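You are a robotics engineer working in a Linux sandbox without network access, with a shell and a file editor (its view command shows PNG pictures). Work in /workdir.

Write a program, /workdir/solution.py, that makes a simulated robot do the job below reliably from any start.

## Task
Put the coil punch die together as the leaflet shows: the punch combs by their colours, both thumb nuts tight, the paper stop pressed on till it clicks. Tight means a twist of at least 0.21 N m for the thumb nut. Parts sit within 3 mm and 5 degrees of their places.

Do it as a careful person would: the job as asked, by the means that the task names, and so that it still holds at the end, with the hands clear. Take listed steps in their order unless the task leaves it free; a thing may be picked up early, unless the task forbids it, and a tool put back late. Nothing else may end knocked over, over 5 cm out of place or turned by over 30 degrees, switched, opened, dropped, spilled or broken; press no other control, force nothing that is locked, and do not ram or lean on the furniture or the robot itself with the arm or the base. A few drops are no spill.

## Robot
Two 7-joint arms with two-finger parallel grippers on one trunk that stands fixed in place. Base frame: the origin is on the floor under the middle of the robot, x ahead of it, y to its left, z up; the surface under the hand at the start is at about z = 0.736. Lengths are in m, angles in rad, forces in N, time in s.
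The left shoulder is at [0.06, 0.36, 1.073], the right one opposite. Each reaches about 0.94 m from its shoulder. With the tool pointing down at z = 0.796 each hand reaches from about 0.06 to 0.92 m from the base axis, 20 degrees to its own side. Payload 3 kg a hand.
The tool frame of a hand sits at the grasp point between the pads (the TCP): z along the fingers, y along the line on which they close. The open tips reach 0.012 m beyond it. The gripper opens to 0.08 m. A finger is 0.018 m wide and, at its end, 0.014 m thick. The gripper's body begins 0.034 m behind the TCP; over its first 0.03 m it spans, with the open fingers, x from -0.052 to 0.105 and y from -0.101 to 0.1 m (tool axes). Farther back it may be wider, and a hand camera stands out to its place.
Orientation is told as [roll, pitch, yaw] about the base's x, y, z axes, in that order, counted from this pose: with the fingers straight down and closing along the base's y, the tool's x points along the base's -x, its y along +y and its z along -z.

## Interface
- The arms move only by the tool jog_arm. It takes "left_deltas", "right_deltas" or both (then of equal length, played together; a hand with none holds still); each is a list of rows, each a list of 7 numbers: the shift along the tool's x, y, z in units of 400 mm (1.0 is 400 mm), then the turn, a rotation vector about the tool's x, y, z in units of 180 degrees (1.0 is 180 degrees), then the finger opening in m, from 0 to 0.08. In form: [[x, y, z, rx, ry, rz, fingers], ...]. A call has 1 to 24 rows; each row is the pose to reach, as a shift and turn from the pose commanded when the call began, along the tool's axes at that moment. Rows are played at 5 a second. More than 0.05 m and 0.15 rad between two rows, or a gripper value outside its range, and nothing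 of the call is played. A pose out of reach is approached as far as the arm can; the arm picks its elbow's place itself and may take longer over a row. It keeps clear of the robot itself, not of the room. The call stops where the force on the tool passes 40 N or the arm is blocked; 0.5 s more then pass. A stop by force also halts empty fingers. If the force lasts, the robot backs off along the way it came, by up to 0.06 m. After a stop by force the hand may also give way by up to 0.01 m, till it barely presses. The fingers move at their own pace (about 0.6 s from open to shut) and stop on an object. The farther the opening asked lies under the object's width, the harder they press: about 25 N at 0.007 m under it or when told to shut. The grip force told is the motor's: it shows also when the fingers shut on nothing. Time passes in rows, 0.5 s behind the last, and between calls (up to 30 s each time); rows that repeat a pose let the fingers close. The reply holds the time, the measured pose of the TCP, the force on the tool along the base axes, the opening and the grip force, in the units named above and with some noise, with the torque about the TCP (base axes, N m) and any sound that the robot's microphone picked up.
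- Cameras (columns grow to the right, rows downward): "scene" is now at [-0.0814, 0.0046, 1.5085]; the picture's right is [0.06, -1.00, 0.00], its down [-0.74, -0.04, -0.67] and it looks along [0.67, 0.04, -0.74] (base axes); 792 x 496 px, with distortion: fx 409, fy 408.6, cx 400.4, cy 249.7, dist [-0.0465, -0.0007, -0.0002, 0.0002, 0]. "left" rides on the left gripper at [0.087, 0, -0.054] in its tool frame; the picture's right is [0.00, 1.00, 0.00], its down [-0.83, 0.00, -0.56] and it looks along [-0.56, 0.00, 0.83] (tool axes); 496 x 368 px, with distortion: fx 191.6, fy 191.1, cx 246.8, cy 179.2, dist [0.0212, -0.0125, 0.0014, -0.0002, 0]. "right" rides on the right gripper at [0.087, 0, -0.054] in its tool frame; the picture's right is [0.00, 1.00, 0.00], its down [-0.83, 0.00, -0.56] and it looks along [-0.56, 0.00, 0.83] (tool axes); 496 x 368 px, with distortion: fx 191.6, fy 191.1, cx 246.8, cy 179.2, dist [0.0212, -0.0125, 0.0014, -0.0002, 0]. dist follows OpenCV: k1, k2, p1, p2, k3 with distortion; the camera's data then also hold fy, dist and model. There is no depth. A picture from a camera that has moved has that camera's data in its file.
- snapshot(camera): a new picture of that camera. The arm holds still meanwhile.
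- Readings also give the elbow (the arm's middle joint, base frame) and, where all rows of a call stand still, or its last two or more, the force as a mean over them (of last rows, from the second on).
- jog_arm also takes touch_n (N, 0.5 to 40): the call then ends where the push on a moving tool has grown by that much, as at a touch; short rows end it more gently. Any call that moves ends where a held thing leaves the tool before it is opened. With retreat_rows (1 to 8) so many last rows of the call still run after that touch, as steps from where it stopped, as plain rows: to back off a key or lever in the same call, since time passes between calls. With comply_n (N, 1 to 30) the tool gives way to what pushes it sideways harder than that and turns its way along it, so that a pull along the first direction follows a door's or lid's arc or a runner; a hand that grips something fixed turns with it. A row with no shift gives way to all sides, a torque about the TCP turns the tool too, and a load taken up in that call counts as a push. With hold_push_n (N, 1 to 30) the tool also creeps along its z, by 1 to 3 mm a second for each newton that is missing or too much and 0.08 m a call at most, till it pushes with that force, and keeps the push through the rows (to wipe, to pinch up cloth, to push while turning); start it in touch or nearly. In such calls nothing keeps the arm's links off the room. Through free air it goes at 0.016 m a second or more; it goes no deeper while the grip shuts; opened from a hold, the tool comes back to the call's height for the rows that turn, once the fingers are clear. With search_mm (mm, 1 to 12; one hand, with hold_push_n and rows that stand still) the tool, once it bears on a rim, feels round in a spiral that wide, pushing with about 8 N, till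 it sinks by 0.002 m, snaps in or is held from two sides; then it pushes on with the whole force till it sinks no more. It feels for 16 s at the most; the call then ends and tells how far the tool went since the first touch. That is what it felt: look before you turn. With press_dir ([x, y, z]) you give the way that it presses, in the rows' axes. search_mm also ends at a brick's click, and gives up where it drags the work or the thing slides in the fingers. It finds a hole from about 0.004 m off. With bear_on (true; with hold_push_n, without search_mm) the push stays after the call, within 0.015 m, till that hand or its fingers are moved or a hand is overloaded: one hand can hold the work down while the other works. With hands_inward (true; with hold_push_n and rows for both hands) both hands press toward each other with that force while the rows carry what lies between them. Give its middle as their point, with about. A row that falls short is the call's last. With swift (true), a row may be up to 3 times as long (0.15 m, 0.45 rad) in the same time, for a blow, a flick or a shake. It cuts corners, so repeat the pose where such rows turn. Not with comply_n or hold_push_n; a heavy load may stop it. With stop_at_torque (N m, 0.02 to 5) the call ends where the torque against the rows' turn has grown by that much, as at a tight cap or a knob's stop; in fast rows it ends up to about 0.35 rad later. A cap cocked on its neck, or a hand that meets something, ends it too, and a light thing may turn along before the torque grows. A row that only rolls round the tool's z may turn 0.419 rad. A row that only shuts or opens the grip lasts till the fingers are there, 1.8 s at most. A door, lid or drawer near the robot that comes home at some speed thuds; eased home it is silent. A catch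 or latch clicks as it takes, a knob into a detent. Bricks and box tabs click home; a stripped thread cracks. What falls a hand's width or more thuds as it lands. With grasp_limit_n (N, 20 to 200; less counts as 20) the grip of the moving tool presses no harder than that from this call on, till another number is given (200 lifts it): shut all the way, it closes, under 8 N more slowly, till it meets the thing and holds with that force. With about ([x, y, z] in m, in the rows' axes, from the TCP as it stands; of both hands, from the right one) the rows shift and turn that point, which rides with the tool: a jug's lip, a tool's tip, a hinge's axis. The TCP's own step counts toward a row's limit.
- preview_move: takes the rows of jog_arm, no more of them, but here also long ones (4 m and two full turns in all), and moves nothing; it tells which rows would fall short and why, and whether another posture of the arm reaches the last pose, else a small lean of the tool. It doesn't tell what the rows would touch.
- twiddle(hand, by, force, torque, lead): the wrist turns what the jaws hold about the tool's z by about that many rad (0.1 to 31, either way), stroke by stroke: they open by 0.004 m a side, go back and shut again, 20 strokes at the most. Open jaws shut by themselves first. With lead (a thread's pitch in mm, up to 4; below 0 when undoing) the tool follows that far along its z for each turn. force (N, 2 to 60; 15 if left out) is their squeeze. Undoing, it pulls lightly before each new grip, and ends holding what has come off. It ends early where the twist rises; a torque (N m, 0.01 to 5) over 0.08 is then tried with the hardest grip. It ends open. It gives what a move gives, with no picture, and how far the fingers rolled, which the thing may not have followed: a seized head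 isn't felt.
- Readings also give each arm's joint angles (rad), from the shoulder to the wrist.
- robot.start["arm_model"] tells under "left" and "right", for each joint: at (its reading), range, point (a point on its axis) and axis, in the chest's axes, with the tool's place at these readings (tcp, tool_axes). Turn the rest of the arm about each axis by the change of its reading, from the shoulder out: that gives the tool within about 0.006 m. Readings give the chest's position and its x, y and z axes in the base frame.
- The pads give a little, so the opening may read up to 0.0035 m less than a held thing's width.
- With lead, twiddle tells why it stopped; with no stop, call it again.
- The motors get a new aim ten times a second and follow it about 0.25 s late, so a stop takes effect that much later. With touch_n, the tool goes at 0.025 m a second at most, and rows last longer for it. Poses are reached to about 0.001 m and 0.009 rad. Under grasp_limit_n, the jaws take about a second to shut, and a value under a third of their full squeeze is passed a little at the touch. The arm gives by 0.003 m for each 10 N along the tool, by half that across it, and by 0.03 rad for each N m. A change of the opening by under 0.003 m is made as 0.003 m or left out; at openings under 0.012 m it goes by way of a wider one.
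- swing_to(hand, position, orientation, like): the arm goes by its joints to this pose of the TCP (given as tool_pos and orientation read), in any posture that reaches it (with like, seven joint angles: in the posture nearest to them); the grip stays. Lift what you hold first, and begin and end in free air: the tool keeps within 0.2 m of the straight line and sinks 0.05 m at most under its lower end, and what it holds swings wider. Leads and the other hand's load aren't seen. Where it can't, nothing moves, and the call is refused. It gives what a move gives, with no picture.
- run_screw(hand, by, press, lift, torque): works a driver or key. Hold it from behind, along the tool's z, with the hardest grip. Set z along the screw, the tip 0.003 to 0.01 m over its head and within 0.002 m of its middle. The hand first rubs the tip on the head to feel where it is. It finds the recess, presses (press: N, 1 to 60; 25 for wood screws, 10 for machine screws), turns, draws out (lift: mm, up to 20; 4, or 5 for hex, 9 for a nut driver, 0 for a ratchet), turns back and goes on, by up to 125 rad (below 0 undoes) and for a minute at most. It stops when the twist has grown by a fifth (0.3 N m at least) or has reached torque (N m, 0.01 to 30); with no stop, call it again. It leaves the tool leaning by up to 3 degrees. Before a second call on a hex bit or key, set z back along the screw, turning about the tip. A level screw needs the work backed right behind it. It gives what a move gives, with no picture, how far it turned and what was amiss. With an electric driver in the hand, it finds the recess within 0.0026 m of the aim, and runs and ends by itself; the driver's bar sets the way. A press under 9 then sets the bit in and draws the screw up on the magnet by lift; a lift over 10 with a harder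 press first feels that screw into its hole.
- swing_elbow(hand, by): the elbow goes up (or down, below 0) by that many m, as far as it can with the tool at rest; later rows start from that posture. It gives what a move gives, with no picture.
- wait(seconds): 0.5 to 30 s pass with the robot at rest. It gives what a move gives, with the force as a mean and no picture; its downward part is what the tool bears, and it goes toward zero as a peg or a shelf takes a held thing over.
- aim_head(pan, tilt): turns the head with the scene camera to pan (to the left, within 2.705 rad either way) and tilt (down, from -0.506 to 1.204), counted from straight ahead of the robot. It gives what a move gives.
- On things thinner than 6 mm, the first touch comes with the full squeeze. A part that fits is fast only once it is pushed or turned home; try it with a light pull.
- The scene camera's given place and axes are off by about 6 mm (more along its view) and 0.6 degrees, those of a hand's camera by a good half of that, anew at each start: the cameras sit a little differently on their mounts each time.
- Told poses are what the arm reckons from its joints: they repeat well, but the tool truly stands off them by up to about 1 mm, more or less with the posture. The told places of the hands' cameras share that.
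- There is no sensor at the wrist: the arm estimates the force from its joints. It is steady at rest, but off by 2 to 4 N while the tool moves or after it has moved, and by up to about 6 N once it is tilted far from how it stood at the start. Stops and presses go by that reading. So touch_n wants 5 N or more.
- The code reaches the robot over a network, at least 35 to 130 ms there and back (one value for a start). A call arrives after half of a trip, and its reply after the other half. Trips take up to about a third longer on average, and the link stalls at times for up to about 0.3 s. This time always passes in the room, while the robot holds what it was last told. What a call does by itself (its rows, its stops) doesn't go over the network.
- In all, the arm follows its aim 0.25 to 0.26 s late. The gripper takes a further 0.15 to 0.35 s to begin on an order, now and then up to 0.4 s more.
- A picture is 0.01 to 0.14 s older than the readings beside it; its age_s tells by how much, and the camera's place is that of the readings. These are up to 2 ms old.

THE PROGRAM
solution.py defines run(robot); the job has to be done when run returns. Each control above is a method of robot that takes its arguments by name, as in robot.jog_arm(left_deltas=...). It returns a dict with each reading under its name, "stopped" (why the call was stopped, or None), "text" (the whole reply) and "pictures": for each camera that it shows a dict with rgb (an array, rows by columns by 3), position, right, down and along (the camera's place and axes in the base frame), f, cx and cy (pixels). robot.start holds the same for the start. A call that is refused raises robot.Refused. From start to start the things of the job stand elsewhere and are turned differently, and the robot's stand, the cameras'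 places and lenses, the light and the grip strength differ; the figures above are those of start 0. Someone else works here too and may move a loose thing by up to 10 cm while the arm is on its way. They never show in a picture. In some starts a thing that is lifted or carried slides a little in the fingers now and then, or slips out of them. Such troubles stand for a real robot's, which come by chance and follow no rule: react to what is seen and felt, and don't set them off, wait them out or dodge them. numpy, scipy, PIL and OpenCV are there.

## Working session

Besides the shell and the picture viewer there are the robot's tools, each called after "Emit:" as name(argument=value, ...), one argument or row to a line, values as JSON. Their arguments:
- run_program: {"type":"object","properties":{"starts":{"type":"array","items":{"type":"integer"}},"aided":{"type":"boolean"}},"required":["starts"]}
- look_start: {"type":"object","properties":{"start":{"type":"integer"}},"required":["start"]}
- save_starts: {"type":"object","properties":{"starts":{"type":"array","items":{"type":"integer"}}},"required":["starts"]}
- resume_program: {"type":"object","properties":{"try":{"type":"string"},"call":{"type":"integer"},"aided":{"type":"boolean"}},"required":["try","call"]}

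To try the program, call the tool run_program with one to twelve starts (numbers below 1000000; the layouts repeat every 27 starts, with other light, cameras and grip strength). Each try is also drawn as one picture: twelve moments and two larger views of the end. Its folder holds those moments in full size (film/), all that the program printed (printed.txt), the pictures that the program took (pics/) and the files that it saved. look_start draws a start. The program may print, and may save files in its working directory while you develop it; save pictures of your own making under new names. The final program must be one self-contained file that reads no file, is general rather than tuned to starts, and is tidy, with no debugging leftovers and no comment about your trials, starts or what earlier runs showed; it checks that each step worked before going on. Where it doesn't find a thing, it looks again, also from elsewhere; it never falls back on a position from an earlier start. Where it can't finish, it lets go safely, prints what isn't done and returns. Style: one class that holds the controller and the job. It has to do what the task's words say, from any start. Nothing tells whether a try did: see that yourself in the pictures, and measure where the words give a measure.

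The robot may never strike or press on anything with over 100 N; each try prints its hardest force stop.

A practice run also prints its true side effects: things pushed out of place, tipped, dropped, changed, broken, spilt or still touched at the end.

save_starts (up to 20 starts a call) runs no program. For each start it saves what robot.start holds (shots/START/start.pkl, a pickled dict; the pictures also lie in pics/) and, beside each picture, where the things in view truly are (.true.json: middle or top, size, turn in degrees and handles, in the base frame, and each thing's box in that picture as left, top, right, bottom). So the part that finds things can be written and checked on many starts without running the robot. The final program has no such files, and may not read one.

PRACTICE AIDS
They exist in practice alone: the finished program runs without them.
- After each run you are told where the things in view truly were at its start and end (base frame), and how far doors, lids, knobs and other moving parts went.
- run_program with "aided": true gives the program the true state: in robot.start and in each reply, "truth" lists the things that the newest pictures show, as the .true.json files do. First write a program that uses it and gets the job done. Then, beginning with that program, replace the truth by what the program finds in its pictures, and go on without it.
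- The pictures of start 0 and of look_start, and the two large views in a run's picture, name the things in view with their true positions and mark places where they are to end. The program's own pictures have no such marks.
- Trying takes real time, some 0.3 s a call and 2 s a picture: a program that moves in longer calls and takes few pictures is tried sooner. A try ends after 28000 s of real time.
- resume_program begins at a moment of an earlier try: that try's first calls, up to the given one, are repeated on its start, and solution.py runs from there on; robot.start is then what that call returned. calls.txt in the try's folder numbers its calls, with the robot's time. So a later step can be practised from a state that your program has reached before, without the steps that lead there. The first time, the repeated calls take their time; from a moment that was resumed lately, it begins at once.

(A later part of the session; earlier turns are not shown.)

```bash
cd /workdir && cat src/plan.py src/kin.py
```

```text
# ---------------------------------------------------------------- planning: holds, postures and paths

PAD_MIDDLE, PAD_HALF = 3 * MM, 9 * MM
REVERSIBLE = ('ring', 'sleeve')
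PAD_CORNERS = np.vstack([corners(s) for s in finger_solids(0.02)[::3]])


def ground_of(things, table):
    """What the arms must keep clear of: height maps by their sideways margin in mm, and the tall solids."""
    solids = solids_of(things)
    heights = height_map(solids, table)
    tall = [corners(s)[:, 2].max() > table + 0.06 for s in solids]
    return Record(table=table, tall=solids[tall], heights=heights, maps={r: widened(heights, r) for r in (1, 4, 14)})


def room(heights, poses, points):
    """For each pose, how far the lowest of the points that ride on it lies above the map."""
    gaps, points = np.empty(len(poses), np.float32), np.float32(points)
    chunk = 300000 // len(points)
    for k in range(0, len(poses), chunk):
        T = np.float32(poses[k:k + chunk])
        P = points @ T[:, :3, :3].transpose(0, 2, 1) + T[:, None, :3, 3]
        gaps[k:k + chunk] = (P[..., 2] - heights[cells_of(P)]).min(1)
    return gaps


def headroom(ground, T, points):
    """How far the points that ride on the pose lie above all that stands near them."""
    return room(ground.maps[14], np.array([frame(4 * MM * way) @ T for way in spokes(4, 0.5)]), points).min()


def raised(T, height):
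    return frame(Z * height) @ T


def levelled(form, T):
    """The same pose of a round thing, spun about its own axis so that its y is level."""
    across = np.cross(Z, T[:3, 2])
    if not form.solids[0, 15] or norm(across) < 0.02:
        return T
    return frame(T[:3, 3], np.c_[np.cross(unit(across), T[:3, 2]), unit(across), T[:3, 2]])


def symmetries(form):
    """The turns that leave a shape as it is."""
    count = 24 if form.solids[0, 15] else 2
    flips = (0, np.pi) if form.kind in REVERSIBLE else (0,)
    return np.array([turn(Z, k * 2 * np.pi / count) @ turn(Y, flip) for flip in flips for k in range(count)])


def lies_at(thing, home, aside, above):
    """Whether a thing stands straight at its home, or so far beside and above it at the most."""
    miss = inv(home) @ thing.T
    upright = abs(miss[2, 2]) if thing.form.kind in REVERSIBLE else miss[2, 2]
    in_line = 1 if thing.form.solids[0, 15] else abs(miss[0, 0])
    slack = 0.07 if miss[2, 3] < 2 * MM else 0.25
    return norm(miss[:2, 3]) < aside and -2.5 * MM < miss[2, 3] < above and min(upright, in_line) > np.cos(slack)


def faces_of(form):
    """Where the jaws can close on a shape: a frame whose y is the closing line, the width, the half sizes of the
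    face that the pads meet (along x and z), and a penalty."""
    body = form.solids[0]
    half, middle = body[12:15], frame(body[9:12])
    faces = [(middle, 2 * half[1], 0 if body[15] else half[0], half[2], 0)]
    if form.kind == 'comb':
        top, tip, across = half[2], form.hull[:, 2].min(), turn(Z, np.pi / 2)
        faces += [(across, 2 * half[0], half[1], half[2], 0.4),
                  (frame(Z * (tip - top) / 2) @ across, 21.5 * MM, 0, (-tip - top) / 2, 3)]
        faces += [(frame(Z * (top + tip) / 2) @ turn(X, a) @ turn(Y, np.pi / 2), top - tip, 0, 4 * MM, 2)
                  for a in (-np.pi / 2, np.pi / 2)]
    return faces


def holds_of(form):
    """The ways to hold a shape: tool poses in its axes, the widths held, how poor each is, and its family."""
    long, rows = form.radius > 0.05, []
    leans = np.arange(-60, 61, 5) if long else np.arange(*(-100, 101) if form.kind in REVERSIBLE else (-180, 180), 10)
    for family, (face, lean) in enumerate(itertools.product(faces_of(form), np.radians(leans))):
        origin, width, half_u, half_w, penalty = face
        spots = np.stack(np.meshgrid(np.arange(-half_u, half_u + 1e-6, MM), 0, np.arange(MM / 2 - half_w, half_w, MM)),
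                         -1).reshape(-1, 3)
        tool = turn(Y, lean) @ DOWN
        for u, w in itertools.product(np.arange(-3, 4) * (6 if long else 3) * MM,
                                      np.arange(half_w + 5.5 * MM, -half_w - 5 * MM, -1.5 * MM)):
            if np.array([u, 0, w]) @ tool[:3, 2] > 3 * MM:
                continue
            touch = np.clip((PAD_HALF - np.abs((spots - [u, 0, w]) @ tool[:3, :3]).max(1)) / (3 * MM), 0, 1)
            extent = np.sqrt(touch.sum()) if half_u else touch.sum() * (3 if form is RING else 1)
            pose = origin @ frame([u, 0, w]) @ tool @ frame(-PAD_MIDDLE * Z)
            if extent > 4.5 and distance(form.solids, apply(pose, BODY_POINTS[::5])).min() > 6 * MM:
                lopsided = abs(touch @ spots[:, 0]) / touch.sum()
                rows.append((pose, width, penalty + 8 / extent + (2 * lopsided + abs(u)) / (30 * MM), family))
    return hold_set(rows)


def hold_set(rows):
    """Holds from rows of pose, width, cost and family. The holds of a family share one posture of the arm."""
    return Record(**dict(zip(('poses', 'widths', 'costs', 'families'), map(np.array, zip(*rows)))))


def sliding_holds(form):
    """Holds anywhere along a long part, good for sliding it but not for lifting it."""
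    half, rows = form.solids[0, 12:15], []
    for family, (u, lean) in enumerate(itertools.product(np.linspace(-1, 1, 13) * (half[0] - 8 * MM),
                                                         np.radians(np.arange(-45, 46, 15)))):
        tip = 12 * MM * np.cos(lean) + PAD_HALF * abs(np.sin(lean))
        rows += [(frame([u, 0, half[2] + tip - depth]) @ turn(Y, lean) @ DOWN, 2 * half[1],
                  abs(lean) + 10 * abs(u) + 8 * MM / depth, family) for depth in np.array([5, 7, 9]) * MM]
    return hold_set(rows)


TOWING_HOLD = hold_set([(frame(86 * MM * Z) @ DOWN, 10 * MM, 0, 0)])
TURNING_HOLD = hold_set([(frame(8 * MM * Z) @ DOWN, 38 * MM, 0, 0)])
PRESSING_HOLDS = hold_set([(turn(Y, lean) @ DOWN @ frame([np.sign(lean) * 8 * MM, 0, -12 * MM]), 0, 2 * abs(lean), k)
                           for k, lean in enumerate(np.radians(np.arange(-50, 51, 10)))])


def resting_poses(form):
    """The poses in which a part can be let go on a level surface at the origin, each with a penalty.

    Short of lying on its side, a part falls the rest of the way; that helps to turn one over that stands on its head.
    """
    if form.radius > 0.05:
        turns = [(turn(Z, k * np.pi / 8), 0) for k in range(8)]
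    else:
        tilts = {'comb': [(X, 90, 0.3), (Y, 90, 0.3), (X, 110, 2.5)], 'nut': [(X, 90, 1), (X, 102, 2.5)], 'ring': []}
        turns = [(np.eye(4), 0)] * (form.kind != 'comb')
        turns += [(turn(Z, k * np.pi / 4) @ turn(axis, np.radians(tilt)), penalty)
                  for axis, tilt, penalty in tilts.get(form.kind, [(X, 90, 1)]) for k in range(8)]
    return [(raised(T, -apply(T, form.hull)[:, 2].min()), penalty) for T, penalty in turns]


def free_spots(ground, bare, region, shoulders):
    """Points of the bare table with the most room round them and within easy reach, the best first."""
    def clearance(height):
        return MM * cv2.distanceTransform(np.uint8(ground.heights < ground.table + height), cv2.DIST_L2, 5)[cells_of(bare)]

    reach = norm(bare[:, None] - shoulders[:, :2])
    worth = (3 * np.minimum(clearance(2 * MM), 0.05) + np.minimum(clearance(0.03), 0.12) + np.minimum(clearance(0.06), 0.2)
             + 4 * np.minimum(within(region, bare), 0.08) - 2 * np.maximum(reach.max(1) - 0.7, 0)
             - 2 * np.maximum(0.45 - reach.min(1), 0))
    worth[(clearance(2 * MM) < 0.03) | (within(region, bare) < 0.04)] = -np.inf
    while np.isfinite(worth.max()):
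        spot = bare[worth.argmax()]
        yield np.r_[spot, ground.table]
        worth[norm(bare - spot) < 0.12] = -np.inf


def towed(T, point, shift):
    """The poses that a heavy flat thing passes through while a point of it is pulled along by the shift."""
    poses = [T]
    for step in [shift / 8] * 8:
        arm = poses[-1][:3, :3] @ (point * [1, 1, 0])
        spin = np.cross(arm, step) / (arm @ arm + 0.08 ** 2)
        poses.append(nudged(poses[-1], np.r_[step - np.cross(spin, arm), spin]))
    return np.array(poses)


def postures(arm, ground, poses, start=None, care=1.0):
    """The easiest posture for each tool pose that keeps the links clear, and its cost (infinite without one)."""
    q, cost = np.zeros((len(poses), 7)), np.full(len(poses), np.inf)
    wrists = poses[:, :3, 3] - 0.207 * poses[:, :3, 2]
    near = np.flatnonzero(norm(wrists - arm.points[1]) < 0.83)
    seeds = [(0, 0), (0.8, -1.2), (-0.8, 1.2)]
    for seed in ([] if start is None else [start]) + [EASY_JOINTS + [0, 0, a, 0, b, 0, 0] for a, b in seeds]:
        if not len(near):
            break
        rows = np.tile(seed, (len(near), 1))
        if seed is not start:
            rest = forward(arm, rows[:1])[0][0, :3, :3].T @ poses[near, :3, :3]
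            roll = seed[6] + np.arctan2(rest[:, 1, 0] - rest[:, 0, 1], rest[:, 0, 0] + rest[:, 1, 1])
            rows[:, 6] = np.clip((roll + np.pi) % (2 * np.pi) - np.pi, arm.low[6], arm.high[6])
        found, reached = inverse(arm, poses[near], rows)
        costs = np.where(reached & (link_room(arm, ground, found) > 0.025 * (care - 1)), unease(arm, found), np.inf)
        better = costs < cost[near]
        q[near[better]], cost[near[better]] = found[better], costs[better]
        near = near[cost[near] > 0.8]
    return q, cost


def link_room(arm, ground, q):
    """How far the arm's links stay from the table, from tall things and from the robot's trunk."""
    balls = link_balls(arm, q)
    tall = distance(np.vstack([ground.tall, TRUNK]), balls.reshape(-1, 3)).min(0).reshape(len(q), -1)
    return (np.minimum(balls[..., 2] - ground.table - 0.03, tall - 0.01) - LINK_RADII).min(1)


def hand_costs(ground, poses, widths, spare, drop, care):
    """How cramped the hand is at each pose (infinite where it can't be), and by how much it must stay higher.

    The fingers need room to open by spare; a thing may be let go up to drop above its place.
    """
    cost, lift, berth = np.full(len(poses), np.inf), np.zeros(len(poses)), 4 if care == 1 else 1
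    pointing = (poses[:, 2, 2] < 0.3 - 0.1 * care) & (np.abs(poses[:, 2, 1]) < 0.6 - 0.1 * care)
    for width in np.unique(widths):
        left = np.flatnonzero(pointing & (widths == width))
        opened = finger_points(width + spare)
        tips = PAD_CORNERS + np.sign(PAD_CORNERS[:, 1:2]) * Y * (width - 0.02) / 2
        for margin, points, gap in ((1, tips, 0.8), (berth, BODY_POINTS[::9], 3), (1, finger_points(width), 0.8),
                                    (1, opened, 0.8), (berth, BODY_POINTS, 3)):
            lift[left] = np.maximum(lift[left], care * gap * MM - room(ground.maps[margin], poses[left], points))
            left = left[lift[left] <= drop]
        near_fingers = room(ground.maps[4], poses[left], opened[::2]) + lift[left] < 0
        near_body = room(ground.maps[14], poses[left], BODY_POINTS[::4]) + lift[left] < 8 * MM
        cost[left] = (0.5 * near_fingers + 0.3 * near_body + 0.7 * lift[left] / (drop + MM)
                      + 0.5 * (1 + poses[left, 2, 2]) + 2 * np.abs(poses[left, 2, 1]))
    return cost, lift


def hold_options(hands, ground, form, holds, T, spare, drop=0.0, care=1.0):
    """For each hand and each hold of a thing at pose T: the cost, the tool's pose and the arm's posture."""
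    poses = (levelled(form, T) @ symmetries(form))[:, None] @ holds.poses
    count = poses.shape[:2]
    cramped, lift = (a.reshape(count) for a in hand_costs(ground, poses.reshape(-1, 4, 4),
                                                          np.tile(holds.widths, count[0]), spare, drop, care))
    poses[..., 2, 3] += lift
    turns, which = np.nonzero(np.isfinite(cramped))
    _, first, group = np.unique(turns * 1000 + holds.families[which], return_index=True, return_inverse=True)
    options = {}
    for hand in hands:
        q, awkward = postures(hand.arm, ground, poses[turns[first], which[first]], care=care)
        cost, rows = np.full(count, np.inf), np.zeros(count + (7,))
        cost[turns, which], rows[turns, which] = cramped[turns, which] + 0.35 * awkward[group], q[group]
        best = cost.argmin(0), np.arange(count[1])
        options[hand.name] = Record(costs=cost[best], poses=poses[best], postures=rows[best], lifts=lift[best])
    return options


def best_transfer(hands, holds, source, target):
    """The cheapest way for one hand to take a thing at the source and leave it at the target, or None."""
    totals = np.array([holds.costs + source[h.name].costs + target[h.name].costs for h in hands])
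    i, k = np.unravel_index(totals.argmin(), totals.shape)
    if not np.isfinite(totals[i, k]):
        return None
    start, end = source[hands[i].name], target[hands[i].name]
    return Record(hand=hands[i], cost=totals[i, k], width=holds.widths[k], hold=holds.poses[k], take=start.poses[k],
                  take_posture=start.postures[k], leave=end.poses[k], leave_posture=end.postures[k], drop=end.lifts[k])


def best_slide(hands, ground, holds, source, shift):
    """The cheapest of the holds at the source with which the hand can also move by the shift, or None."""
    ends = {}
    for hand in hands:
        start = source[hand.name]
        cramped = [hand_costs(ground, frame(share * shift) @ start.poses, holds.widths, 4 * MM, 0, 0.2)[0]
                   for share in np.arange(1, 9) / 8]
        q, reached = inverse(hand.arm, frame(shift) @ start.poses, start.postures, 0)
        ends[hand.name] = Record(costs=np.where(reached, np.max(cramped, 0), np.inf), poses=frame(shift) @ start.poses,
                                 postures=q, lifts=start.lifts)
    return best_transfer(hands, holds, source, ends)


def slides_freely(ground, region, form, poses):
    """Whether a thing can pass through the poses without running into another or nearing the table's edge."""
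    skin = surface_points(form.solids[:1], 5 * MM)
    gaps, inside = room(ground.heights, poses, skin), [within(region, apply(T, skin)).min() for T in poses[[0, -1]]]
    return gaps.min() > min(gaps[0], 0) - 1.5 * MM and inside[1] > min(inside[0], 0.01) - MM


def slide_paths(ground, region, thing):
    """The ways along which a thing can be slid, as straight legs: single legs first, then pairs; short before long."""
    ways = apply(turn(Z, np.arctan2(thing.T[1, 0], thing.T[0, 0])), spokes(12))
    paths, ends = [np.zeros((0, 3))], [np.zeros(3)]
    for _ in range(2):
        longer = []
        for path, way in itertools.product(paths, ways):
            for length in (0.015, 0.025, 0.04, 0.06, 0.09, 0.13, 0.17):
                poses = np.array([frame(path.sum(0) + along * way) @ thing.T for along in np.linspace(0, length, 12)])
                if not slides_freely(ground, region, thing.form, poses):
                    break
                longer.append(np.vstack([path, length * way]))
        paths = sorted(longer, key=lambda legs: norm(legs).sum())
        for path in paths:
            if len(path) == 1 or norm(ends - path.sum(0)).min() > 0.025:
                ends.append(path.sum(0))
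                yield path


def settled(ground, form, T):
    """The pose in which a thing comes to lie that is left at the pose T: flat, if only the table is under it."""
    up = max((*T[:3, :3].T, *-T[:3, :3].T), key=lambda axis: axis[2])
    flat = frame(T[:3, 3], Rotation.align_vectors([Z], [up])[0].as_matrix() @ T[:3, :3])
    flat = raised(flat, ground.table - apply(flat, form.hull)[:, 2].min())
    return flat if room(ground.heights, flat[None], surface_points(form.solids[:1], 5 * MM))[0] > -MM else T


def pose_of(station):
    return station.base.T @ station.T if station.base else station.T


def tool_pose(yaw, pitch):
    return turn(Z, yaw) @ turn(Y, pitch) @ DOWN


def near_posture(arm, T, q):
    """The posture next to q that reaches the pose, or None."""
    found, reached = inverse(arm, T[None], q[None], 0)
    return found[0] if reached[0] else None


def straightened(arm, a, b):
    """Postures in short steps from a to b along which the tool keeps to a straight line as far as it can."""
    ends = forward(arm, np.array([a, b]))[0][:, :3, 3]
    count = int(max(np.abs(b - a)[:6].max() / 0.7, abs(b[6] - a[6]) / 1.6, norm(ends[1] - ends[0]) / 0.35)) + 1
    shares = np.arange(1, count + 1)[:, None] / count
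    q = a + shares * (b - a)
    poses = forward(arm, q)[0]
    poses[:, :3, 3] = ends[0] + shares * (ends[1] - ends[0])
    found, reached = inverse(arm, poses, q, 0)
    return list(np.where((reached & (np.abs(found - q).max(1) < 0.6))[:, None], found, q))


def route(arm, ground, points, start, goal):
    """Postures that lead from start to goal with the links and the points on the tool clear, or None."""
    def detours(q):
        T = forward(arm, q[None])[0][0]
        inward = unit((arm.points[1] - T[:3, 3]) * [1, 1, 0])
        found = [near_posture(arm, frame(up * Z + back * inward) @ T, q) for up, back in (
            (0.04, 0), (0.09, 0), (0.15, 0), (0.05, 0.08), (0.12, 0.15), (0.22, 0.1), (0.25, 0.25))]
        return [q] + [f for f in found if f is not None]

    def leg(a, b):
        if a is b:
            return []
        stops = straightened(arm, a, b)
        q = np.vstack([np.linspace(c, d, 25)[1:] for c, d in zip([a] + stops, stops)])
        gaps = room(ground.maps[14], forward(arm, q)[0], points)
        needed = np.minimum(np.linspace(0, 40 * MM, len(q)), np.linspace(40 * MM, 0, len(q))).clip(None, 12 * MM)
        return stops if (gaps > needed).all() and link_room(arm, ground, q[3:-3]).min() > -0.01 else None

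    direct = leg(start, goal)
    if direct is not None:
        return direct
    outs = [(q, stops) for q in detours(start) for stops in [leg(start, q)] if stops is not None]
    ins = [(q, stops) for q in detours(goal) for stops in [leg(q, goal)] if stops is not None]
    for i, j in sorted(itertools.product(range(len(outs)), range(len(ins))), key=lambda ij: (max(ij), sum(ij))):
        middle = leg(outs[i][0], ins[j][0])
        if middle is not None:
            return outs[i][1] + middle + ins[j][1]
    return None


def viewpoints(hand, ground, solids, point, distances):
    """The tool poses from which a hand's camera has the point in plain view, with their postures and costs."""
    poses, costs = [], []
    for (k, away), yaw, pitch in itertools.product(enumerate(distances), np.arange(12) * np.pi / 6, (-0.25, 0.1, 0.45)):
        camera = tool_pose(yaw, pitch) @ LENS @ turn(X, -0.2)
        camera[:3, 3] = point - away * camera[:3, 2]
        if not hidden(solids, point[None] + 4 * MM * Z, camera[:3, 3])[0]:
            poses.append(camera @ turn(X, 0.2) @ inv(LENS))
            costs.append(0.5 * k)
    poses, costs = np.reshape(poses, (-1, 4, 4)), np.array(costs)
    free = room(ground.maps[14], poses, np.vstack([BODY_POINTS[::2], finger_points(0.08)[::3]])) > 25 * MM
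    q, awkward = postures(hand.arm, ground, poses[free])
    return [Record(hand=hand, T=T, q=row, cost=cost, way=unit(apply(T, LENS[:3, 3]) - point))
            for T, row, cost in zip(poses[free], q, costs[free] + 0.3 * awkward) if np.isfinite(cost)]


# ---------------------------------------------------------------- the robot's own shape

DOWN = frame(R=np.diag([-1.0, 1.0, -1.0]))
LENS = frame([0.087, 0, -0.054], Rotation.from_matrix([[0, -0.827, -0.562], [1, 0, 0], [0, -0.562, 0.827]]).as_matrix())
PALM = np.array([box((0, 0, -44), (40, 204, 20)), box((0, 0, -82), (52, 204, 56)), box((-40, 0, -61), (25, 35, 37))])
CAMERA_BODY = np.array([box((90, 0, -64), (27, 28, 27), turn(Y, -0.6)), box((55, 0, -81), (56, 12, 12), turn(Y, -0.35))])
TRUNK = box((-110, 0, 1100), (200, 200, 1000))
WRIST = np.array([rod((0, 0, -190), 92, 160), box((0, -60, -133), (50, 64, 46))])


def finger_solids(opening):
    inner = opening / MM / 2
    return np.array([solid for s in (-1, 1) for solid in (
        box((0, s * (inner + 7), 3), (18, 14, 18)), box((0, s * (inner + 14), -11), (19, 11, 26), turn(X, s * 0.5)),
        box((0, s * (inner + 19), -27), (21, 14, 16)))])


def surface_points(solids, spacing):
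    """Points that cover the surfaces of the solids, edges and corners included."""
    out = []
    for s in solids:
        half = s[12:15]
        G = np.stack(np.meshgrid(*[np.linspace(-h, h, int(np.ceil(2 * h / spacing)) + 1) for h in half]), -1)
        G = G[(np.abs(G) > half - 1e-9).any(-1)]
        if s[15]:
            G[:, :2] *= (np.abs(G[:, :2]).max(1) / np.maximum(norm(G[:, :2]), 1e-9))[:, None]
        out.append(G @ s[:9].reshape(3, 3).T + s[9:12])
    out = np.vstack(out)
    return out[distance(np.asarray(solids), out).min(0) > -0.5 * MM]


BODY_POINTS = np.vstack([surface_points(PALM[:1], 8 * MM), surface_points(np.vstack([PALM[1:], WRIST]), 16 * MM),
                         surface_points(np.vstack([PALM[2:], CAMERA_BODY]), 8 * MM)])
FINGER_POINTS = surface_points(finger_solids(0.02), 4.7 * MM)


def finger_points(opening):
    return FINGER_POINTS + np.sign(FINGER_POINTS[:, 1:2]) * Y * (opening - 0.02) / 2


def make_arm(model, chest):
    """One arm's joint axes and tool pose in the base frame, at the model's readings."""
    axes = unit(np.array(model['axis']) @ chest[:3, :3].T)
    points = apply(chest, model['point'])
    cross = np.array([np.cross(np.eye(3), a) for a in axes])
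    tool = chest @ frame(model['tcp'], Rotation.from_matrix(np.array(model['tool_axes']).T).as_matrix())
    low, high = np.array(model['range']).T + [[0.15, 0.1, 0.15, 0.38, 0.15, 0.12, 0.15], [-0.12] * 7]
    return Record(at=np.array(model['at']), axes=axes, points=points, cross=cross, tool=tool, low=low, high=high)


def forward(arm, q):
    """For rows of joint angles: the tool poses, and the joints' points and axes."""
    T = np.tile(np.eye(4), (len(q), 1, 1))
    points, axes = np.empty((2, len(q), 7, 3))
    for j in range(7):
        points[:, j], axes[:, j] = T[:, :3, :3] @ arm.points[j] + T[:, :3, 3], T[:, :3, :3] @ arm.axes[j]
        angle = (q[:, j] - arm.at[j])[:, None, None]
        T[:, :3, :3] = T[:, :3, :3] @ (np.eye(3) + np.sin(angle) * arm.cross[j]
                                       + (1 - np.cos(angle)) * (arm.cross[j] @ arm.cross[j]))
        T[:, :3, 3] = points[:, j] - T[:, :3, :3] @ arm.points[j]
    return T @ arm.tool, points, axes


EASY_JOINTS = np.array([0.0, 0.3, 0.0, 1.8, 0.0, 0.9, -0.8])
JOINT_UNEASE = np.array([0.25, 0.1, 0.7, 0.0, 0.25, 0.1, 0.08])


def inverse(arm, goals, q, easing=0.5, rounds=36):
    """Joint angles that reach the goal poses, found from the rows q, and whether they do."""
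    q = np.array(q, float)
    low, high = arm.low, arm.high
    for k in range(rounds):
        T, points, axes = forward(arm, q)
        miss = np.c_[goals[:, :3, 3] - T[:, :3, 3], 0.3 * rotvec(goals[:, :3, :3] @ T[:, :3, :3].transpose(0, 2, 1))]
        if k == rounds - 1 or (k > 2 and not easing and np.abs(miss).max() < 1e-4):
            break
        J = np.concatenate([np.cross(axes, T[:, None, :3, 3] - points), 0.3 * axes], -1)
        wish = easing * (k < rounds - 8) * JOINT_UNEASE * (EASY_JOINTS - q)
        J *= np.where((q <= low) | (q >= high), 0.15, 1.0)[..., None] if k % 3 else 1.0
        rest = miss - (wish[:, None] @ J)[:, 0]
        step = wish + (J @ np.linalg.solve(J.transpose(0, 2, 1) @ J + 1e-4 * np.eye(6), rest[..., None]))[..., 0]
        q = np.clip(q + step * np.minimum(1, 0.5 / (np.abs(step).max(1, keepdims=True) + 1e-9)), low, high)
    return q, norm(miss) < 0.7 * MM


def unease(arm, q):
    """How awkward postures are: far from an easy one, or near the joints' ends, above all with the arm stretched."""
    tight = np.maximum(0.3 - np.minimum(q - arm.low, arm.high - q), 0)
    return (q - EASY_JOINTS) ** 2 @ JOINT_UNEASE + tight ** 2 @ [8, 8, 8, 35, 8, 8, 8]


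LINK_RADII = np.array([0.085] * 3 + [0.08] + [0.07] * 4 + [0.065, 0.06, 0.055])


def link_balls(arm, q):
    """Middles of balls that cover the arm from the upper arm to the wrist: postures x balls x 3."""
    T, points, _ = forward(arm, q)
    shoulder, elbow, wrist = points[:, 1], points[:, 3], points[:, 5]
    flange = T[:, :3, 3] - 0.207 * T[:, :3, 2]
    return np.stack([shoulder + s * (elbow - shoulder) for s in (0.4, 0.7, 1.0)]
                    + [elbow + s * (wrist - elbow) for s in (0.2, 0.4, 0.6, 0.8, 1.0)]
                    + [(wrist + flange) / 2, flange, flange + 0.04 * T[:, :3, 2]], 1)


def between(a, b, diameter):
    """A solid cylinder from one point to another."""
    R = Rotation.align_vectors([unit(b - a)], [Z])[0].as_matrix()
    return placed(rod((0, 0, 0), diameter, norm(b - a) / MM), frame((a + b) / 2, R))[0]


def arm_solids(arm, q, T, opening):
    """The solids of an arm and its hand that can come in a camera's way."""
    joints = forward(arm, q[None])[1][0]
    links = [between(joints[1], joints[3], 150), between(joints[3], joints[5], 130),
             between(joints[5], apply(T, -0.207 * Z), 110)]
    return np.vstack([links, placed(np.vstack([finger_solids(opening), PALM, WRIST]), T)])
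```

```bash
cd /workdir && cat solution.py | head -50; ./lg 025_start60 | head -50 | cut -c1-200; sed -n 92,112p runs/025_start60/calls.txt | cut -c1-260
```

```text
exec(open('/workdir/devrun.py').read())
def run(robot):
    s=Dev(robot); plan,end=s.plan_tow(); h=plan.hand
    s.log(h.name,plan.take[:3,3],plan.take[:3,1])
    s.hover(h, plan.take, plan.take_posture, 0.06); s.set_jaws(h,.04); s.come_down(h,plan.take); s.set_jaws(h,0)
    sh=(plan.leave-plan.take)[:3,3]
    for k in range(6):
        s.snap(h.camera); tr=[t for t in s.robot.last['truth'] if t['name']=='die shoe']
        s.log(h.T[:3,3],h.force,h.opening,[(t['centre'],t['yaw'],t['tilt']) for t in tr])
        s.jog(h,frame(sh/8)@h.aim,3*MM,touch_n=30)
 6 8 1 found shoe green v1-1 [0.78 -0.058 0.001] 0.54
 34 44 2 shoe [-0.004 0.012 0.004] 0.6544583932737656 0.6511934931116395
 34 44 3 found leaflet white v1-7 [0.988 0.06 0.001] 0.82
 89 128 10 found leaflet white v1-19 [0.987 0.061 0.001] 0.77
 89 128 15 found plate slate v1-19 [0.706 0.26 0.028] 0.75
 89 128 20 found plate gold v1-19 [0.817 0.253 0.029] 0.75
 89 128 21 found plate steel v1-19 [0.933 0.313 0.011] 0.71
 89 128 23 found pan orange v1-19 [0.588 0.076 0.01] 0.60
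 89 128 25 found comb blue v1-19 [0.747 -0.286 0.019] 0.71 [0.867 -0.184 0.032] 0.58
 89 128 29 found comb yellow v1-19 [0.833 -0.311 0.018] 0.60 [0.874 -0.374 0.034] 0.58
 89 128 38 found comb red v1-19 [0.822 -0.394 0.018] 0.47 [0.808 -0.388 0.034] 0.21
 89 128 40 found sleeve black v1-19 [0.634 -0.207 0.021] 0.82 [0.658 -0.455 0.012] 0.56
 89 128 42 found ring gold v1-19 [0.699 -0.32 0.014] 0.76 [0.736 -0.214 0.024] 0.72
 89 128 55 found stop white v1-19 [1.076 0.368 0.01] 0.45 [0.754 -0.344 0.03] 0.43 [0.922 0.235 0.033] 0.43
 89 128 57 found nut steel v1-19 [0.681 -0.252 0.02] 0.79 [0.753 -0.397 0.02] 0.66
 90 159 98 DRAG [-0.103 -0.038 0.] [0.68 -0.059 0.749]
 99 209 98 down [-0. 0.3 0.1] F-0 w40.0 
 121 241 100 found shoe green v20-23 [0.765 -0.047 -0.001] 0.60
 121 241 129 DRAG [-0.075 -0.027 0.] [0.693 -0.054 0.748]
 129 289 129 down [0.2 0. -0.3] F1 w40.0 
 151 320 130 found shoe green v24-27 [0.753 -0.045 -0.001] 0.61
 151 320 154 DRAG [-0.06 0. 0.] [0.694 -0.04 0.749]
 155 353 154 down [-0.3 -0.6 -0.4] F2 w40.0 
 178 387 155 found shoe green v28-31 [0.72 -0.043 -0.001] 0.60
 179 389 156 PLAN pan orange left > seat c1.9/1.9 w26 lean 15>15 drop 0
 182 392 156 pick v32 [-0.1 0.4 -0.1] [-0.8 0.5 0.] 0.77 160.00
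 185 397 156 down [-0. -0.1 -0.1] F-0 w49.7 
 191 403 156 load v34 [0.4 -0.3 -0.4] [-0. -0. -0.1] r0.63 0.02 0.02 0.63 0.64
 197 413 156 load v35 [-0.4 0.1 0.3] [0. -0.8 -0.] r0.59 0.05 0.07 0.59 0.60
 197 413 156 die v35 [0.1 0.9 -0.1] [-0. 0. 0.2] r0.59 160.25
 199 418 156 down [-0.3 -0.2 0.] F1 w25.0 
 200 420 156 down [0.2 -0.3 1.1] F2 w25.0 
 205 425 157 seat v36 [0.2 0.2 -0.5] [-0.2 0.8 0.1] r0.75
 206 426 157 PLAN plate slate left > seat c1.2/1.2 w36 lean 20>20 drop 0
 211 433 157 pick v37 [-0. 0.4 0.2] [0.1 -0.1 -0.] 0.87 286.00
 214 438 157 down [-0.1 -0.5 -0.3] F0 w60.1 
 220 444 157 load v39 [-0.4 -0.1 -0.6] [-0.1 0.1 0.1] r0.76 0.14 0.14 0.76 0.76
 225 450 158 load v40 [0.3 -0. 0.3] [-0. 0.1 -0.] r0.74 0.20 0.21 0.74 0.74
 225 450 158 die v40 [0. 0.2 -0.1] [-0. 0. 0.1] r0.38 31.00
 227 454 158 down [0.4 0.3 0.2] F-6 w35.9 
 228 458 158 down [0.6 0.6 39.5] F-5 w35.9 STOP
 229 466 158 <jog_arm>  [-0.001, 0.0008, 0.0] /  it sank and bears again, or is held from two sides (M)
 229 466 158 down [-0.4 1.4 0.1] F-3 w35.9 
 234 472 158 seat v41 [-0.4 1.4 0.1] [-0.5 -0.1 0.1] r0.79
 235 473 162 PLAN ring gold right > seat c1.1/1.1 w25 lean 1>-0 drop 25
 243 490 163 pick v42 [-0. -0.4 0.2] [1.7 -2. -0.] 0.58 67.00
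 246 495 163 down [-0. -0.3 0.2] F1 w48.6 
 252 500 163 load v44 [0. 0.1 -0.3] [0. -0.4 -0.] r0.66 -0.06 -0.05 0.66 0.67
 257 505 163 load v45 [0.2 0.2 0.2] [0. 0.3 -0.] r0.63 0.06 0.07 0.63 0.62
 257 505 163 die v45 [-0.2 -0.1 -0.2] [0. 0. -0.] r0.66 562.75
92 194.3 s swing_to
93 196.5 s swing_to
94 198.0 s swing_to
95 199.6 s swing_to
96 202.6 s swing_to
97 204.2 s jog_arm
98 204.9 s jog_arm
99 208.7 s jog_arm
100 210.1 s jog_arm
101 212.3 s jog_arm
102 214.1 s jog_arm
103 216.1 s jog_arm
104 217.9 s swing_to
105 219.7 s jog_arm
106 220.8 s wait
107 220.8 s snapshot
108 222.7 s swing_to
109 223.8 s wait
110 223.9 s snapshot
111 225.8 s swing_to
112 227.8 s swing_to
```

```bash
cd /workdir && cat src/find.py
```

```text
# ---------------------------------------------------------------- finding things

ANY = (-999, -998, 998, 999)
COLOURS = {  # hue, saturation and brightness: each counts fully between its middle numbers
    'green': ((122, 137, 153, 163), (0.15, 0.3, 1, 2), (0.1, 0.25, 0.85, 1.2)),
    'wood': ((8, 18, 44, 54), (0.22, 0.33, 0.62, 0.75), (0.2, 0.4, 9, 10)),
    'orange': ((7, 14, 25, 32), (0.48, 0.62, 1, 2), (0.15, 0.35, 9, 10)),
    'blue': ((204, 214, 240, 260), (0.3, 0.45, 1, 2), (0.15, 0.3, 9, 10)),
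    'yellow': ((30, 39, 52, 65), (0.45, 0.75, 1, 2), (0.25, 0.5, 9, 10)),
    'red': ((-25, -10, 8, 15), (0.35, 0.52, 1, 2), (0.2, 0.4, 9, 10)),
    'gold': ((27, 34, 48, 60), (0.45, 0.75, 1, 2), (0.25, 0.5, 9, 10)),
    'black': (ANY, (-1, 0, 0.35, 0.55), (-1, 0, 0.33, 0.55)),
    'slate': (ANY, (-1, 0, 0.2, 0.35), (0.05, 0.15, 0.55, 0.9)),
    'steel': (ANY, (-1, 0, 0.1, 0.22), (0.35, 0.6, 9, 10)),
    'white': (ANY, (-1, 0, 0.11, 0.2), (0.55, 0.85, 9, 10))}

SEARCH = {  # in mm: the grid's step, the radius that shows the colour, the radius tried, the heights of the middle
    'leaflet': (16, 70, 200, 135, 135), 'shoe': (6, 40, 130, 9, 9), 'plate': (4, 14, 115, 5, 30),
    'pan': (4, 10, 75, 8, 30), 'comb': (3, 5, 7, 7, 36), 'ring': (3, 9, 7, 2, 13), 'sleeve': (3, 7, 7, 9, 15),
    'nut': (3, 9, 8, 5, 16), 'stop': (3, 7, 10, 9, 19)}
SWEEP = {'leaflet': (4, 40), 'shoe': (2, 100), 'plate': (1.4, 60), 'pan': (1.4, 60)}
CLEAR_RATING = 0.55
FIXTURES = ('leaflet', 'board', 'rack', 'shoe')


def likeness(view, colour):
    """A map of how much each pixel has the colour, with a second channel for where the picture is clear."""
    if colour not in view.maps:
        hsv = cv2.cvtColor(view.rgb, cv2.COLOR_RGB2HSV)
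        hsv[..., 0] -= 360 * (hsv[..., 0] > 300)
        like = np.prod([np.interp(hsv[..., k], ends, (0, 1, 1, 0)) for k, ends in enumerate(COLOURS[colour])], 0)
        view.maps[colour] = np.float32(np.dstack([like * view.clear, view.clear]))
    return view.maps[colour]


def colour_votes(views, colour, P, solids, plain=None):
    """How well each point shows the colour in the pictures where none of the solids hides it.

    plain tells for an eye and its rays which of them end on a backdrop that cannot mislead.
    """
    total = np.zeros((len(P), 2), np.float32)
    for view in views:
        eye = view.T[:3, 3]
        uv, C = project(view, P)
        inside = np.flatnonzero(in_picture(view, uv, C))
        if plain is None:
            inside = inside[~hidden(solids, P[inside], eye)]
        elif len(inside):
            coarse = pixel_grid(view, 4)
            ways = rays(view, coarse).reshape(-1, 3)
            depth = 2 * first_hits(solids, eye, eye + 2 * ways)
            depth = np.where(plain(eye, ways), depth, 0).reshape(coarse.shape[:2])
            inside = inside[norm(C[inside]) < depth[tuple(np.int32(uv[inside, ::-1] / 4 + 0.125).T)] + 3 * MM]
        total[inside] += sample(likeness(view, colour), uv[inside]) * np.minimum(0.3 / norm(C[inside]), 1)[:, None]
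    return total[:, 0] / (total[:, 1] + 0.2)


def within(polygon, P):
    """How far inside a convex, anticlockwise polygon the points lie."""
    along = unit(np.roll(polygon, -1, 0) - polygon)
    inward = np.c_[-along[:, 1], along[:, 0]]
    return (P[..., :2] @ inward.T - (polygon * inward).sum(1)).min(-1)


def grid_over(region, step):
    return np.stack(np.meshgrid(*[np.arange(a, b, step) for a, b in zip(region.min(0), region.max(0))], indexing='ij'), -1)


def bare_table(views, known, table, region):
    """The points of the region where the pictures show the bare table top, on a 5 mm grid."""
    grid = grid_over(region, 5 * MM)
    P = np.c_[grid.reshape(-1, 2), np.full(grid.size // 2, table)]
    solids, shoe = solids_of(known), next(t for t in known if t.form is SHOE)
    near = P[np.abs(norm(P - shoe.T[:3, 3]) - 0.15) < 0.03]
    for view in views:
        uv = project(view, near[~hidden(solids, near, view.T[:3, 3])])[0]
        tint = view.rgb / view.rgb.sum(-1, keepdims=True)
        seen = sample(tint, uv[sample(view.clear, uv) > 0.9])
        seen = seen[seen[:, 0] < 0.32]
        like = norm(tint - np.median(seen, 0)) < 0.028 if len(seen) > 80 else None
        view.maps['table'] = np.float32(np.dstack([view.clear * (like & (view.rgb.sum(-1) > 1.2)), view.clear])
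                                        if like is not None else np.zeros(tint.shape[:2] + (2,)))
    return grid, colour_votes(views, 'table', P, solids).reshape(grid.shape[:2]) > 0.45


def table_outline(grid, bare):
    """The corners of the outline round all larger stretches of bare table."""
    labels = cv2.connectedComponents(cv2.morphologyEx(np.uint8(bare), cv2.MORPH_OPEN, np.ones((4, 4))))[1]
    large = np.bincount(labels.ravel()) > 150
    hull = cv2.convexHull(np.float32(grid[large[labels] & (labels > 0)]))
    return cv2.approxPolyDP(hull, 4 * MM, True)[:, 0].astype(float)


def colour_patches(form, views, known, table, region, ledge, count):
    """Where the thing's colour shows most: for each patch, the places where the thing's middle may be."""
    step, core, tried, lowest, highest = np.array(SEARCH[form.kind]) * MM
    solids = solids_of(known)
    grid = grid_over(region, step)
    floor = np.where(within(region, grid) > -0.01, height_map(solids, table)[cells_of(grid)], np.float32(table + 1))
    misleading = solids_of([t for t in known if t.form.kind not in FIXTURES[1:]])

    def plain(eye, ways):
        ends = eye + ways * (eye[2] - table) / np.maximum(-ways[:, 2:], 0.05)
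        return (within(region, ends) > 0) & ~hidden(misleading, ends, eye, -2 * MM)

    if form.kind in FIXTURES:
        levels, fits = np.array([table + lowest]), (floor < table + 0.05)[None]
    else:
        near = np.ones((2 * round(min(form.radius, 0.06) * 0.7 / step) + 1,) * 2)
        levels = table + np.arange(lowest, ledge + (16 if form.radius < 0.05 else -6) * MM, 4 * MM)
        fits = ((levels[:, None, None] > cv2.erode(floor, np.ones((5, 5))) + MM)
                & (levels[:, None, None] < cv2.dilate(np.minimum(floor, table + ledge), near) + highest + 2 * MM))
    P = np.stack(np.broadcast_arrays(grid[..., 0], grid[..., 1], levels[:, None, None]), -1)
    if form is LEAFLET:
        yield P[fits & (P[..., 0] > 0.7)]
        return
    votes = np.zeros(fits.shape, np.float32)
    votes[fits] = colour_votes(views, form.colour, P[fits], solids, plain)
    blurred = [np.array([cv2.GaussianBlur(v, (0, 0), width / step) for v in votes])
               for width in (0.6 * core, 1.2 * form.radius)]
    worth = (blurred[0] - (form.radius < 0.05) * blurred[1]) * fits
    for _ in range(count):
        peak = np.unravel_index(worth.argmax(), worth.shape)
        if worth[peak] < 0.08:
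            return
        apart = norm((P - P[peak])[..., :2])
        least = (0.3 if form.kind in FIXTURES else 0.5) * worth[peak]
        patch = (apart <= tried) & (worth > least) & (np.abs(P[..., 2] - P[peak][2]) < 9 * MM)
        yield P[patch][np.argsort(-worth[patch])[:900]]
        worth[apart < max(tried, 1.6 * min(tried, 0.01))] = 0


def orientations(form, leaning):
    """The turns in which a thing is looked for: those in which it rests on a level surface, or any."""
    if form.kind in FIXTURES + ('plate', 'pan'):
        half = np.pi if form.kind in ('plate', 'pan') else 2 * np.pi
        rolls = {'pan': (np.pi / 2, np.pi, -np.pi / 2), 'plate': (-0.25, 0.25)}.get(form.kind, (0,)) if leaning else (0,)
        slopes = (-0.1, 0.1) * (leaning and form.kind not in FIXTURES)
        leans = [turn(X, a) for a in rolls] + [turn(Y, a) for a in slopes]
        headings = np.arange(*((-0.6, 0.6) if form.kind == 'leaflet' else (0, half)), 0.007 / form.radius)
        return np.array([turn(Z, a) @ lean for a in headings for lean in leans])
    last = 90 if form.kind in ('ring', 'sleeve') else 180
    out = []
    for tilt in np.radians(np.arange(0, last + 1, 18 if leaning else 90)):
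        spins = [0] if form.kind != 'comb' else np.arange(0, 3.1, np.pi / (9 if leaning else 2 if tilt % np.pi else 15))
        headings = np.linspace(0, 2 * np.pi, max(1, round(np.sin(tilt) * (20 if leaning else 30))), endpoint=False)
        out += [turn(Z, a) @ turn(Y, tilt) @ turn(Z, b) for a in headings for b in spins]
    return np.array(out)


def loose_belief(thing, shift=4.0):
    """A weak belief that a thing is where it was last seen; fixtures stay level."""
    if thing.form.kind in FIXTURES:
        return belief(thing.T, [5 * shift, 5 * shift, shift / 2], 0.001, 0.1)
    return belief(thing.T, shift, 0.2)


def rating(thing, views, solids):
    """How well the pictures bear a thing out, by its edges and its colour; 0 to 1."""
    body = thing.form.solids[0]
    inner = apply(thing.T, body[9:12] + (corners(body) - body[9:12]) * np.array([[[0.72]], [[0.55]]])).reshape(-1, 3)
    coloured = colour_votes(views, thing.form.colour, inner, solids).mean()
    return edge_agreement(thing.form, thing.T, views, solids)[0] * min(1, 0.35 + coloured)


def plausibility(thing, known, table):
    """How well a loose thing could rest at its pose, neither sunk into others nor afloat; 0 to 1."""
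    P = apply(thing.T, np.vstack([thing.form.hull, thing.form.edges[:200, :3]]))
    gaps = distance(solids_of(known), P).min(0, initial=1.0)
    for slots in (placed(SLOTS, t.T) for t in known if t.form is BOARD):
        gaps[distance(slots, P).min(0) < 0] = 0
    gap = np.minimum(gaps, P[:, 2] - table).min()
    return 1 / (1 + (max(-gap - 1.5 * MM, gap - 2.5 * MM, 0) / (5 * MM)) ** 2)


def hole_evidence(T, views, solids):
    """Above zero if the pictures show the paper stop's hole and groove where the pose puts them, else below."""
    total = 0.0
    for view, end in itertools.product(views, (-1, 1)):
        eye = apply(inv(T), view.T[:3, 3])
        side = np.array([apply(turn(Z, a), unit(eye * [1, 1, 0])) for a in np.linspace(-0.6, 0.6, 7)])
        face, groove = end * 19.6 * MM * Z, 10.1 * MM * side + end * 4 * MM * Z
        for mark, beside, squarely, gain in (
                (face[None], face + 7 * MM * spokes(8), end * unit(eye - face)[2], 1),
                (groove, np.vstack([groove + 2.5 * MM * Z, groove - 2.5 * MM * Z]), norm(unit(eye)[:2]) - 0.4, 8)):
            P = apply(T, np.vstack([mark, beside]))
            uv, C = project(view, P)
            shown = in_picture(view, uv, C) & ~hidden(np.vstack([solids, view.robot]), P, view.T[:3, 3])
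            if squarely > 0.15 and shown.all():
                light = sample(view.rgb, uv).mean(-1)
                darker = 1 - light[:len(mark)].mean() / light[len(mark):].mean()
                total -= end * np.clip(gain * darker - 0.15, -0.3, 0.8) * squarely * min(0.2 / norm(C[0]), 1.5)
    return total


def mouth_evidence(T, views, solids):
    """Above zero if the pictures show the pan's mouth where the pose puts it, below if on the opposite side."""
    mouth = Record(solids=PAN.solids, edges=PAN_MOUTH)
    sides = [edge_agreement(mouth, T @ turn(X, angle), views, solids) for angle in (0, np.pi)]
    return sum(sign * (share - 0.25) * count for sign, (share, count) in zip((1, -1), sides))


def best_views(views, point, solids, count):
    """The views that show most of what lies round a point."""
    around, worth = point + 8 * MM * spokes(6) + 3 * MM * Z, []
    for view in views:
        uv, C = project(view, around)
        shown = sample(view.clear, uv) * in_picture(view, uv, C) * ~hidden(solids, around, view.T[:3, 3])
        worth.append(shown.mean() * view.focal / norm(C[0]))
    return [views[k] for k in np.argsort(worth)[::-1][:count] if worth[k] > 0]


def look_alikes(form):
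    """Steps from a pose to others that are easily mistaken for it."""
    quarter = [turn(Z, k * np.pi / 2) for k in (1, 2, 3)]
    over = [turn(axis, k * np.pi / 2) for axis in (X, Y) for k in (1, -1)] + [turn(X, np.pi)]
    slid = {'plate': X * 6.2, 'pan': X * 5, 'leaflet': Y * 105}.get(form.kind)
    if slid is not None:
        return [frame(k * slid * MM) for k in (-2, -1, 1, 2)]
    if form.kind == 'comb':
        return quarter[:1] + over + [a @ quarter[0] for a in over]
    return {'shoe': quarter[1:2], 'sleeve': over[:3:2], 'ring': []}.get(form.kind, over)


def fitted(form, T, views, known, table):
    """A thing fitted to the pictures from this pose on, with its rating."""
    thing = Record(form=form, T=T, inspected=False)
    reaches = ((10, 7), (4, 3), (2, 1.5)) if form.kind in FIXTURES else ((4, 3), (2, 1.5))
    adjust([thing], [loose_belief(thing)], views, known, reaches if form.radius > 0.05 else ((3, 2, 1.5),))
    evidence = {'stop': hole_evidence, 'pan': mouth_evidence}.get(form.kind)
    if evidence and evidence(thing.T, views, solids_of(known)) < 0:
        thing.T = thing.T @ turn(X, np.pi)
    thing.rating = rating(thing, views, solids_of(known))
    if form.kind not in FIXTURES:
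        thing.rating *= plausibility(thing, known, table)
    return thing


def in_doubt(thing):
    """Whether a part wants a closer look before it is handled. The paper stop's ends are told apart only from near."""
    return not thing.inspected and thing.rating < (0.99 if thing.form is STOP else 0.58)


def best_rated(things):
    return max(things, key=lambda t: t.rating)


def polished(thing, views, known, table):
    """The thing in the pose that the pictures bear out best among those near it and those that look like it."""
    form, dice = thing.form, np.random.default_rng(0)
    for _ in range(4):
        poses = [thing.T @ step for step in look_alikes(form)]
        if thing.rating < CLEAR_RATING and form.kind not in FIXTURES:
            spread = np.r_[[2.5 * MM] * 3, [0.005 / form.radius] * 3]
            poses += [nudged(T, spread * dice.normal(size=6)) for T in [thing.T] * 8 + poses]
        best = best_rated([thing] + [fitted(form, T, views, known, table) for T in poses])
        thing, gain = best, best.rating - thing.rating
        if gain < 0.02:
            break
    return thing


def likeliest(form, places, views, known, table, leaning):
    """The pose at one of these places that the pictures bear out best, as a thing with its rating."""
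    turns = orientations(form, leaning) @ frame(-form.solids[0, 9:12])
    if form is not LEAFLET:
        views = best_views(views, places[0], solids_of(known), 8 if form.kind in FIXTURES else 5)
        places = places[:max(20, (250000 if leaning else 90000) // len(turns))]
    scores = sweep(form, turns, places, views, *SWEEP.get(form.kind, (1.0, 60)))
    found = []
    for _ in range(12 if leaning else 4):
        i, j = np.unravel_index(scores.argmax(), scores.shape)
        found.append(fitted(form, frame(places[i]) @ turns[j], views, known, table))
        alike = norm((turns[:, :3, :3] - turns[j, :3, :3]).reshape(-1, 9)) < min(0.02 / form.radius, 0.55)
        scores[np.ix_(norm(places - places[i]) < 2.5 * SEARCH[form.kind][0] * MM, alike)] = -1
    best = best_rated(found)
    return polished(best, views, known, table) if best.rating > (0.12 if leaning else 0.2) else best


def wooden_slab(form, views, known, table, region):
    """The board or the rack, found by the footprint that its wood leaves on the table."""
    grid = grid_over(region, 5 * MM)
    P = np.c_[grid.reshape(-1, 2), np.full(grid.size // 2, table + 10 * MM)]
    wood, bare = (colour_votes(views, colour, P, solids_of(known)).reshape(grid.shape[:2]) for colour in ('wood', 'table'))
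    taken = height_map(solids_of([t for t in known if t.form.kind in FIXTURES]), table)[cells_of(grid)] > table + MM
    votes = np.float32(np.where(taken, -1, wood - bare) * (within(region, grid) > 0))
    near = np.stack(np.meshgrid(*[np.arange(-42, 43) * 5 * MM] * 2, [0], indexing='ij'), -1)[:, :, 0]
    peaks = []
    for heading in np.radians(np.arange(0, 180, 4)):
        outside = (np.abs(apply(turn(Z, -heading), near))[..., :2] - form.solids[0, 12:14]).max(-1)
        kernel = np.select([outside < -0.03, outside < 0, outside < 0.02], [0.3, 1, -1], 0)
        score = cv2.filter2D(votes, -1, np.float32(kernel), borderType=cv2.BORDER_CONSTANT)
        for _ in range(2):
            place = grid[np.unravel_index(score.argmax(), score.shape)]
            peaks.append((score.max(), frame([*place, table]) @ turn(Z, heading)))
            score[norm(grid - place) < 0.15] = -np.inf
    found = []
    for _, T in sorted(peaks, key=lambda peak: -peak[0]):
        if len(found) < 3 and all(norm((T - t.T)[:3, 3]) > 0.12 for t in found):
            close = best_views(views, T[:3, 3] + 0.03 * Z, solids_of(known), 8)
            found.append(best_rated([fitted(form, T @ turn(Z, k * np.pi / 2), close, known, table)
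                                     for k in range(4 if form is BOARD else 2)]))
    return best_rated(found)


def rim_patches(form, views, known, table, region, count):
    """Where the rims of a round thing that stands on an end show best, whatever its colour."""
    grid = grid_over(region, 2 * MM)
    floor = cv2.erode(height_map(solids_of(known), table), np.ones((15, 15)))[cells_of(grid)]
    places = np.dstack([grid, floor - form.hull[:, 2].min()])[within(region, grid) > 0]
    tiles = np.unique(np.floor(places[:, :2] / 0.08) @ [1, 100], return_inverse=True)[1]
    scores = np.zeros(len(places))
    for here in (tiles == k for k in range(tiles.max() + 1)):
        close = best_views(views, places[here].mean(0) + 0.03 * Z, solids_of(known), 5)
        scores[here] = sweep(form, np.eye(4)[None], places[here], close, 1.0)[:, 0]
    for _ in range(count):
        apart = norm(places - places[scores.argmax()])
        yield places[apart < 5 * MM] + form.solids[0, 9:12]
        scores[apart < 0.015] = -1


def detect(form, count, views, known, table, region, ledge=38 * MM):
    """The likeliest things of this shape in the region, on nothing higher than the ledge; the best first."""
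    patches, found = [], []

    def enough():
        return len(distinct([t for t in found if t.rating > CLEAR_RATING])) >= count

    for places in itertools.chain(colour_patches(form, views, known, table, region, ledge, count + 9),
                                  rim_patches(form, views, known, table, region, 4) if form.solids[0, 15] else ()):
        found.append(likeliest(form, places, views, known, table, False))
        patches.append(places)
        if enough():
            break
    promise = [thing.rating + 0.3 * (k <= count) for k, thing in enumerate(found)]
    for k in np.argsort(promise)[::-1][:count + 3]:
        if form.kind not in FIXTURES and found[k].rating < CLEAR_RATING and not enough():
            found.append(likeliest(form, patches[k], views, known, table, True))
    return distinct(found)


def distinct(things):
    """The things by their rating, without those that are a second guess at the same one."""
    things = sorted(things, key=lambda t: -t.rating)
    return [t for k, t in enumerate(things)
            if all(norm(t.T[:3, 3] - o.T[:3, 3]) > max(0.017, t.form.radius / 2) for o in things[:k])]
```

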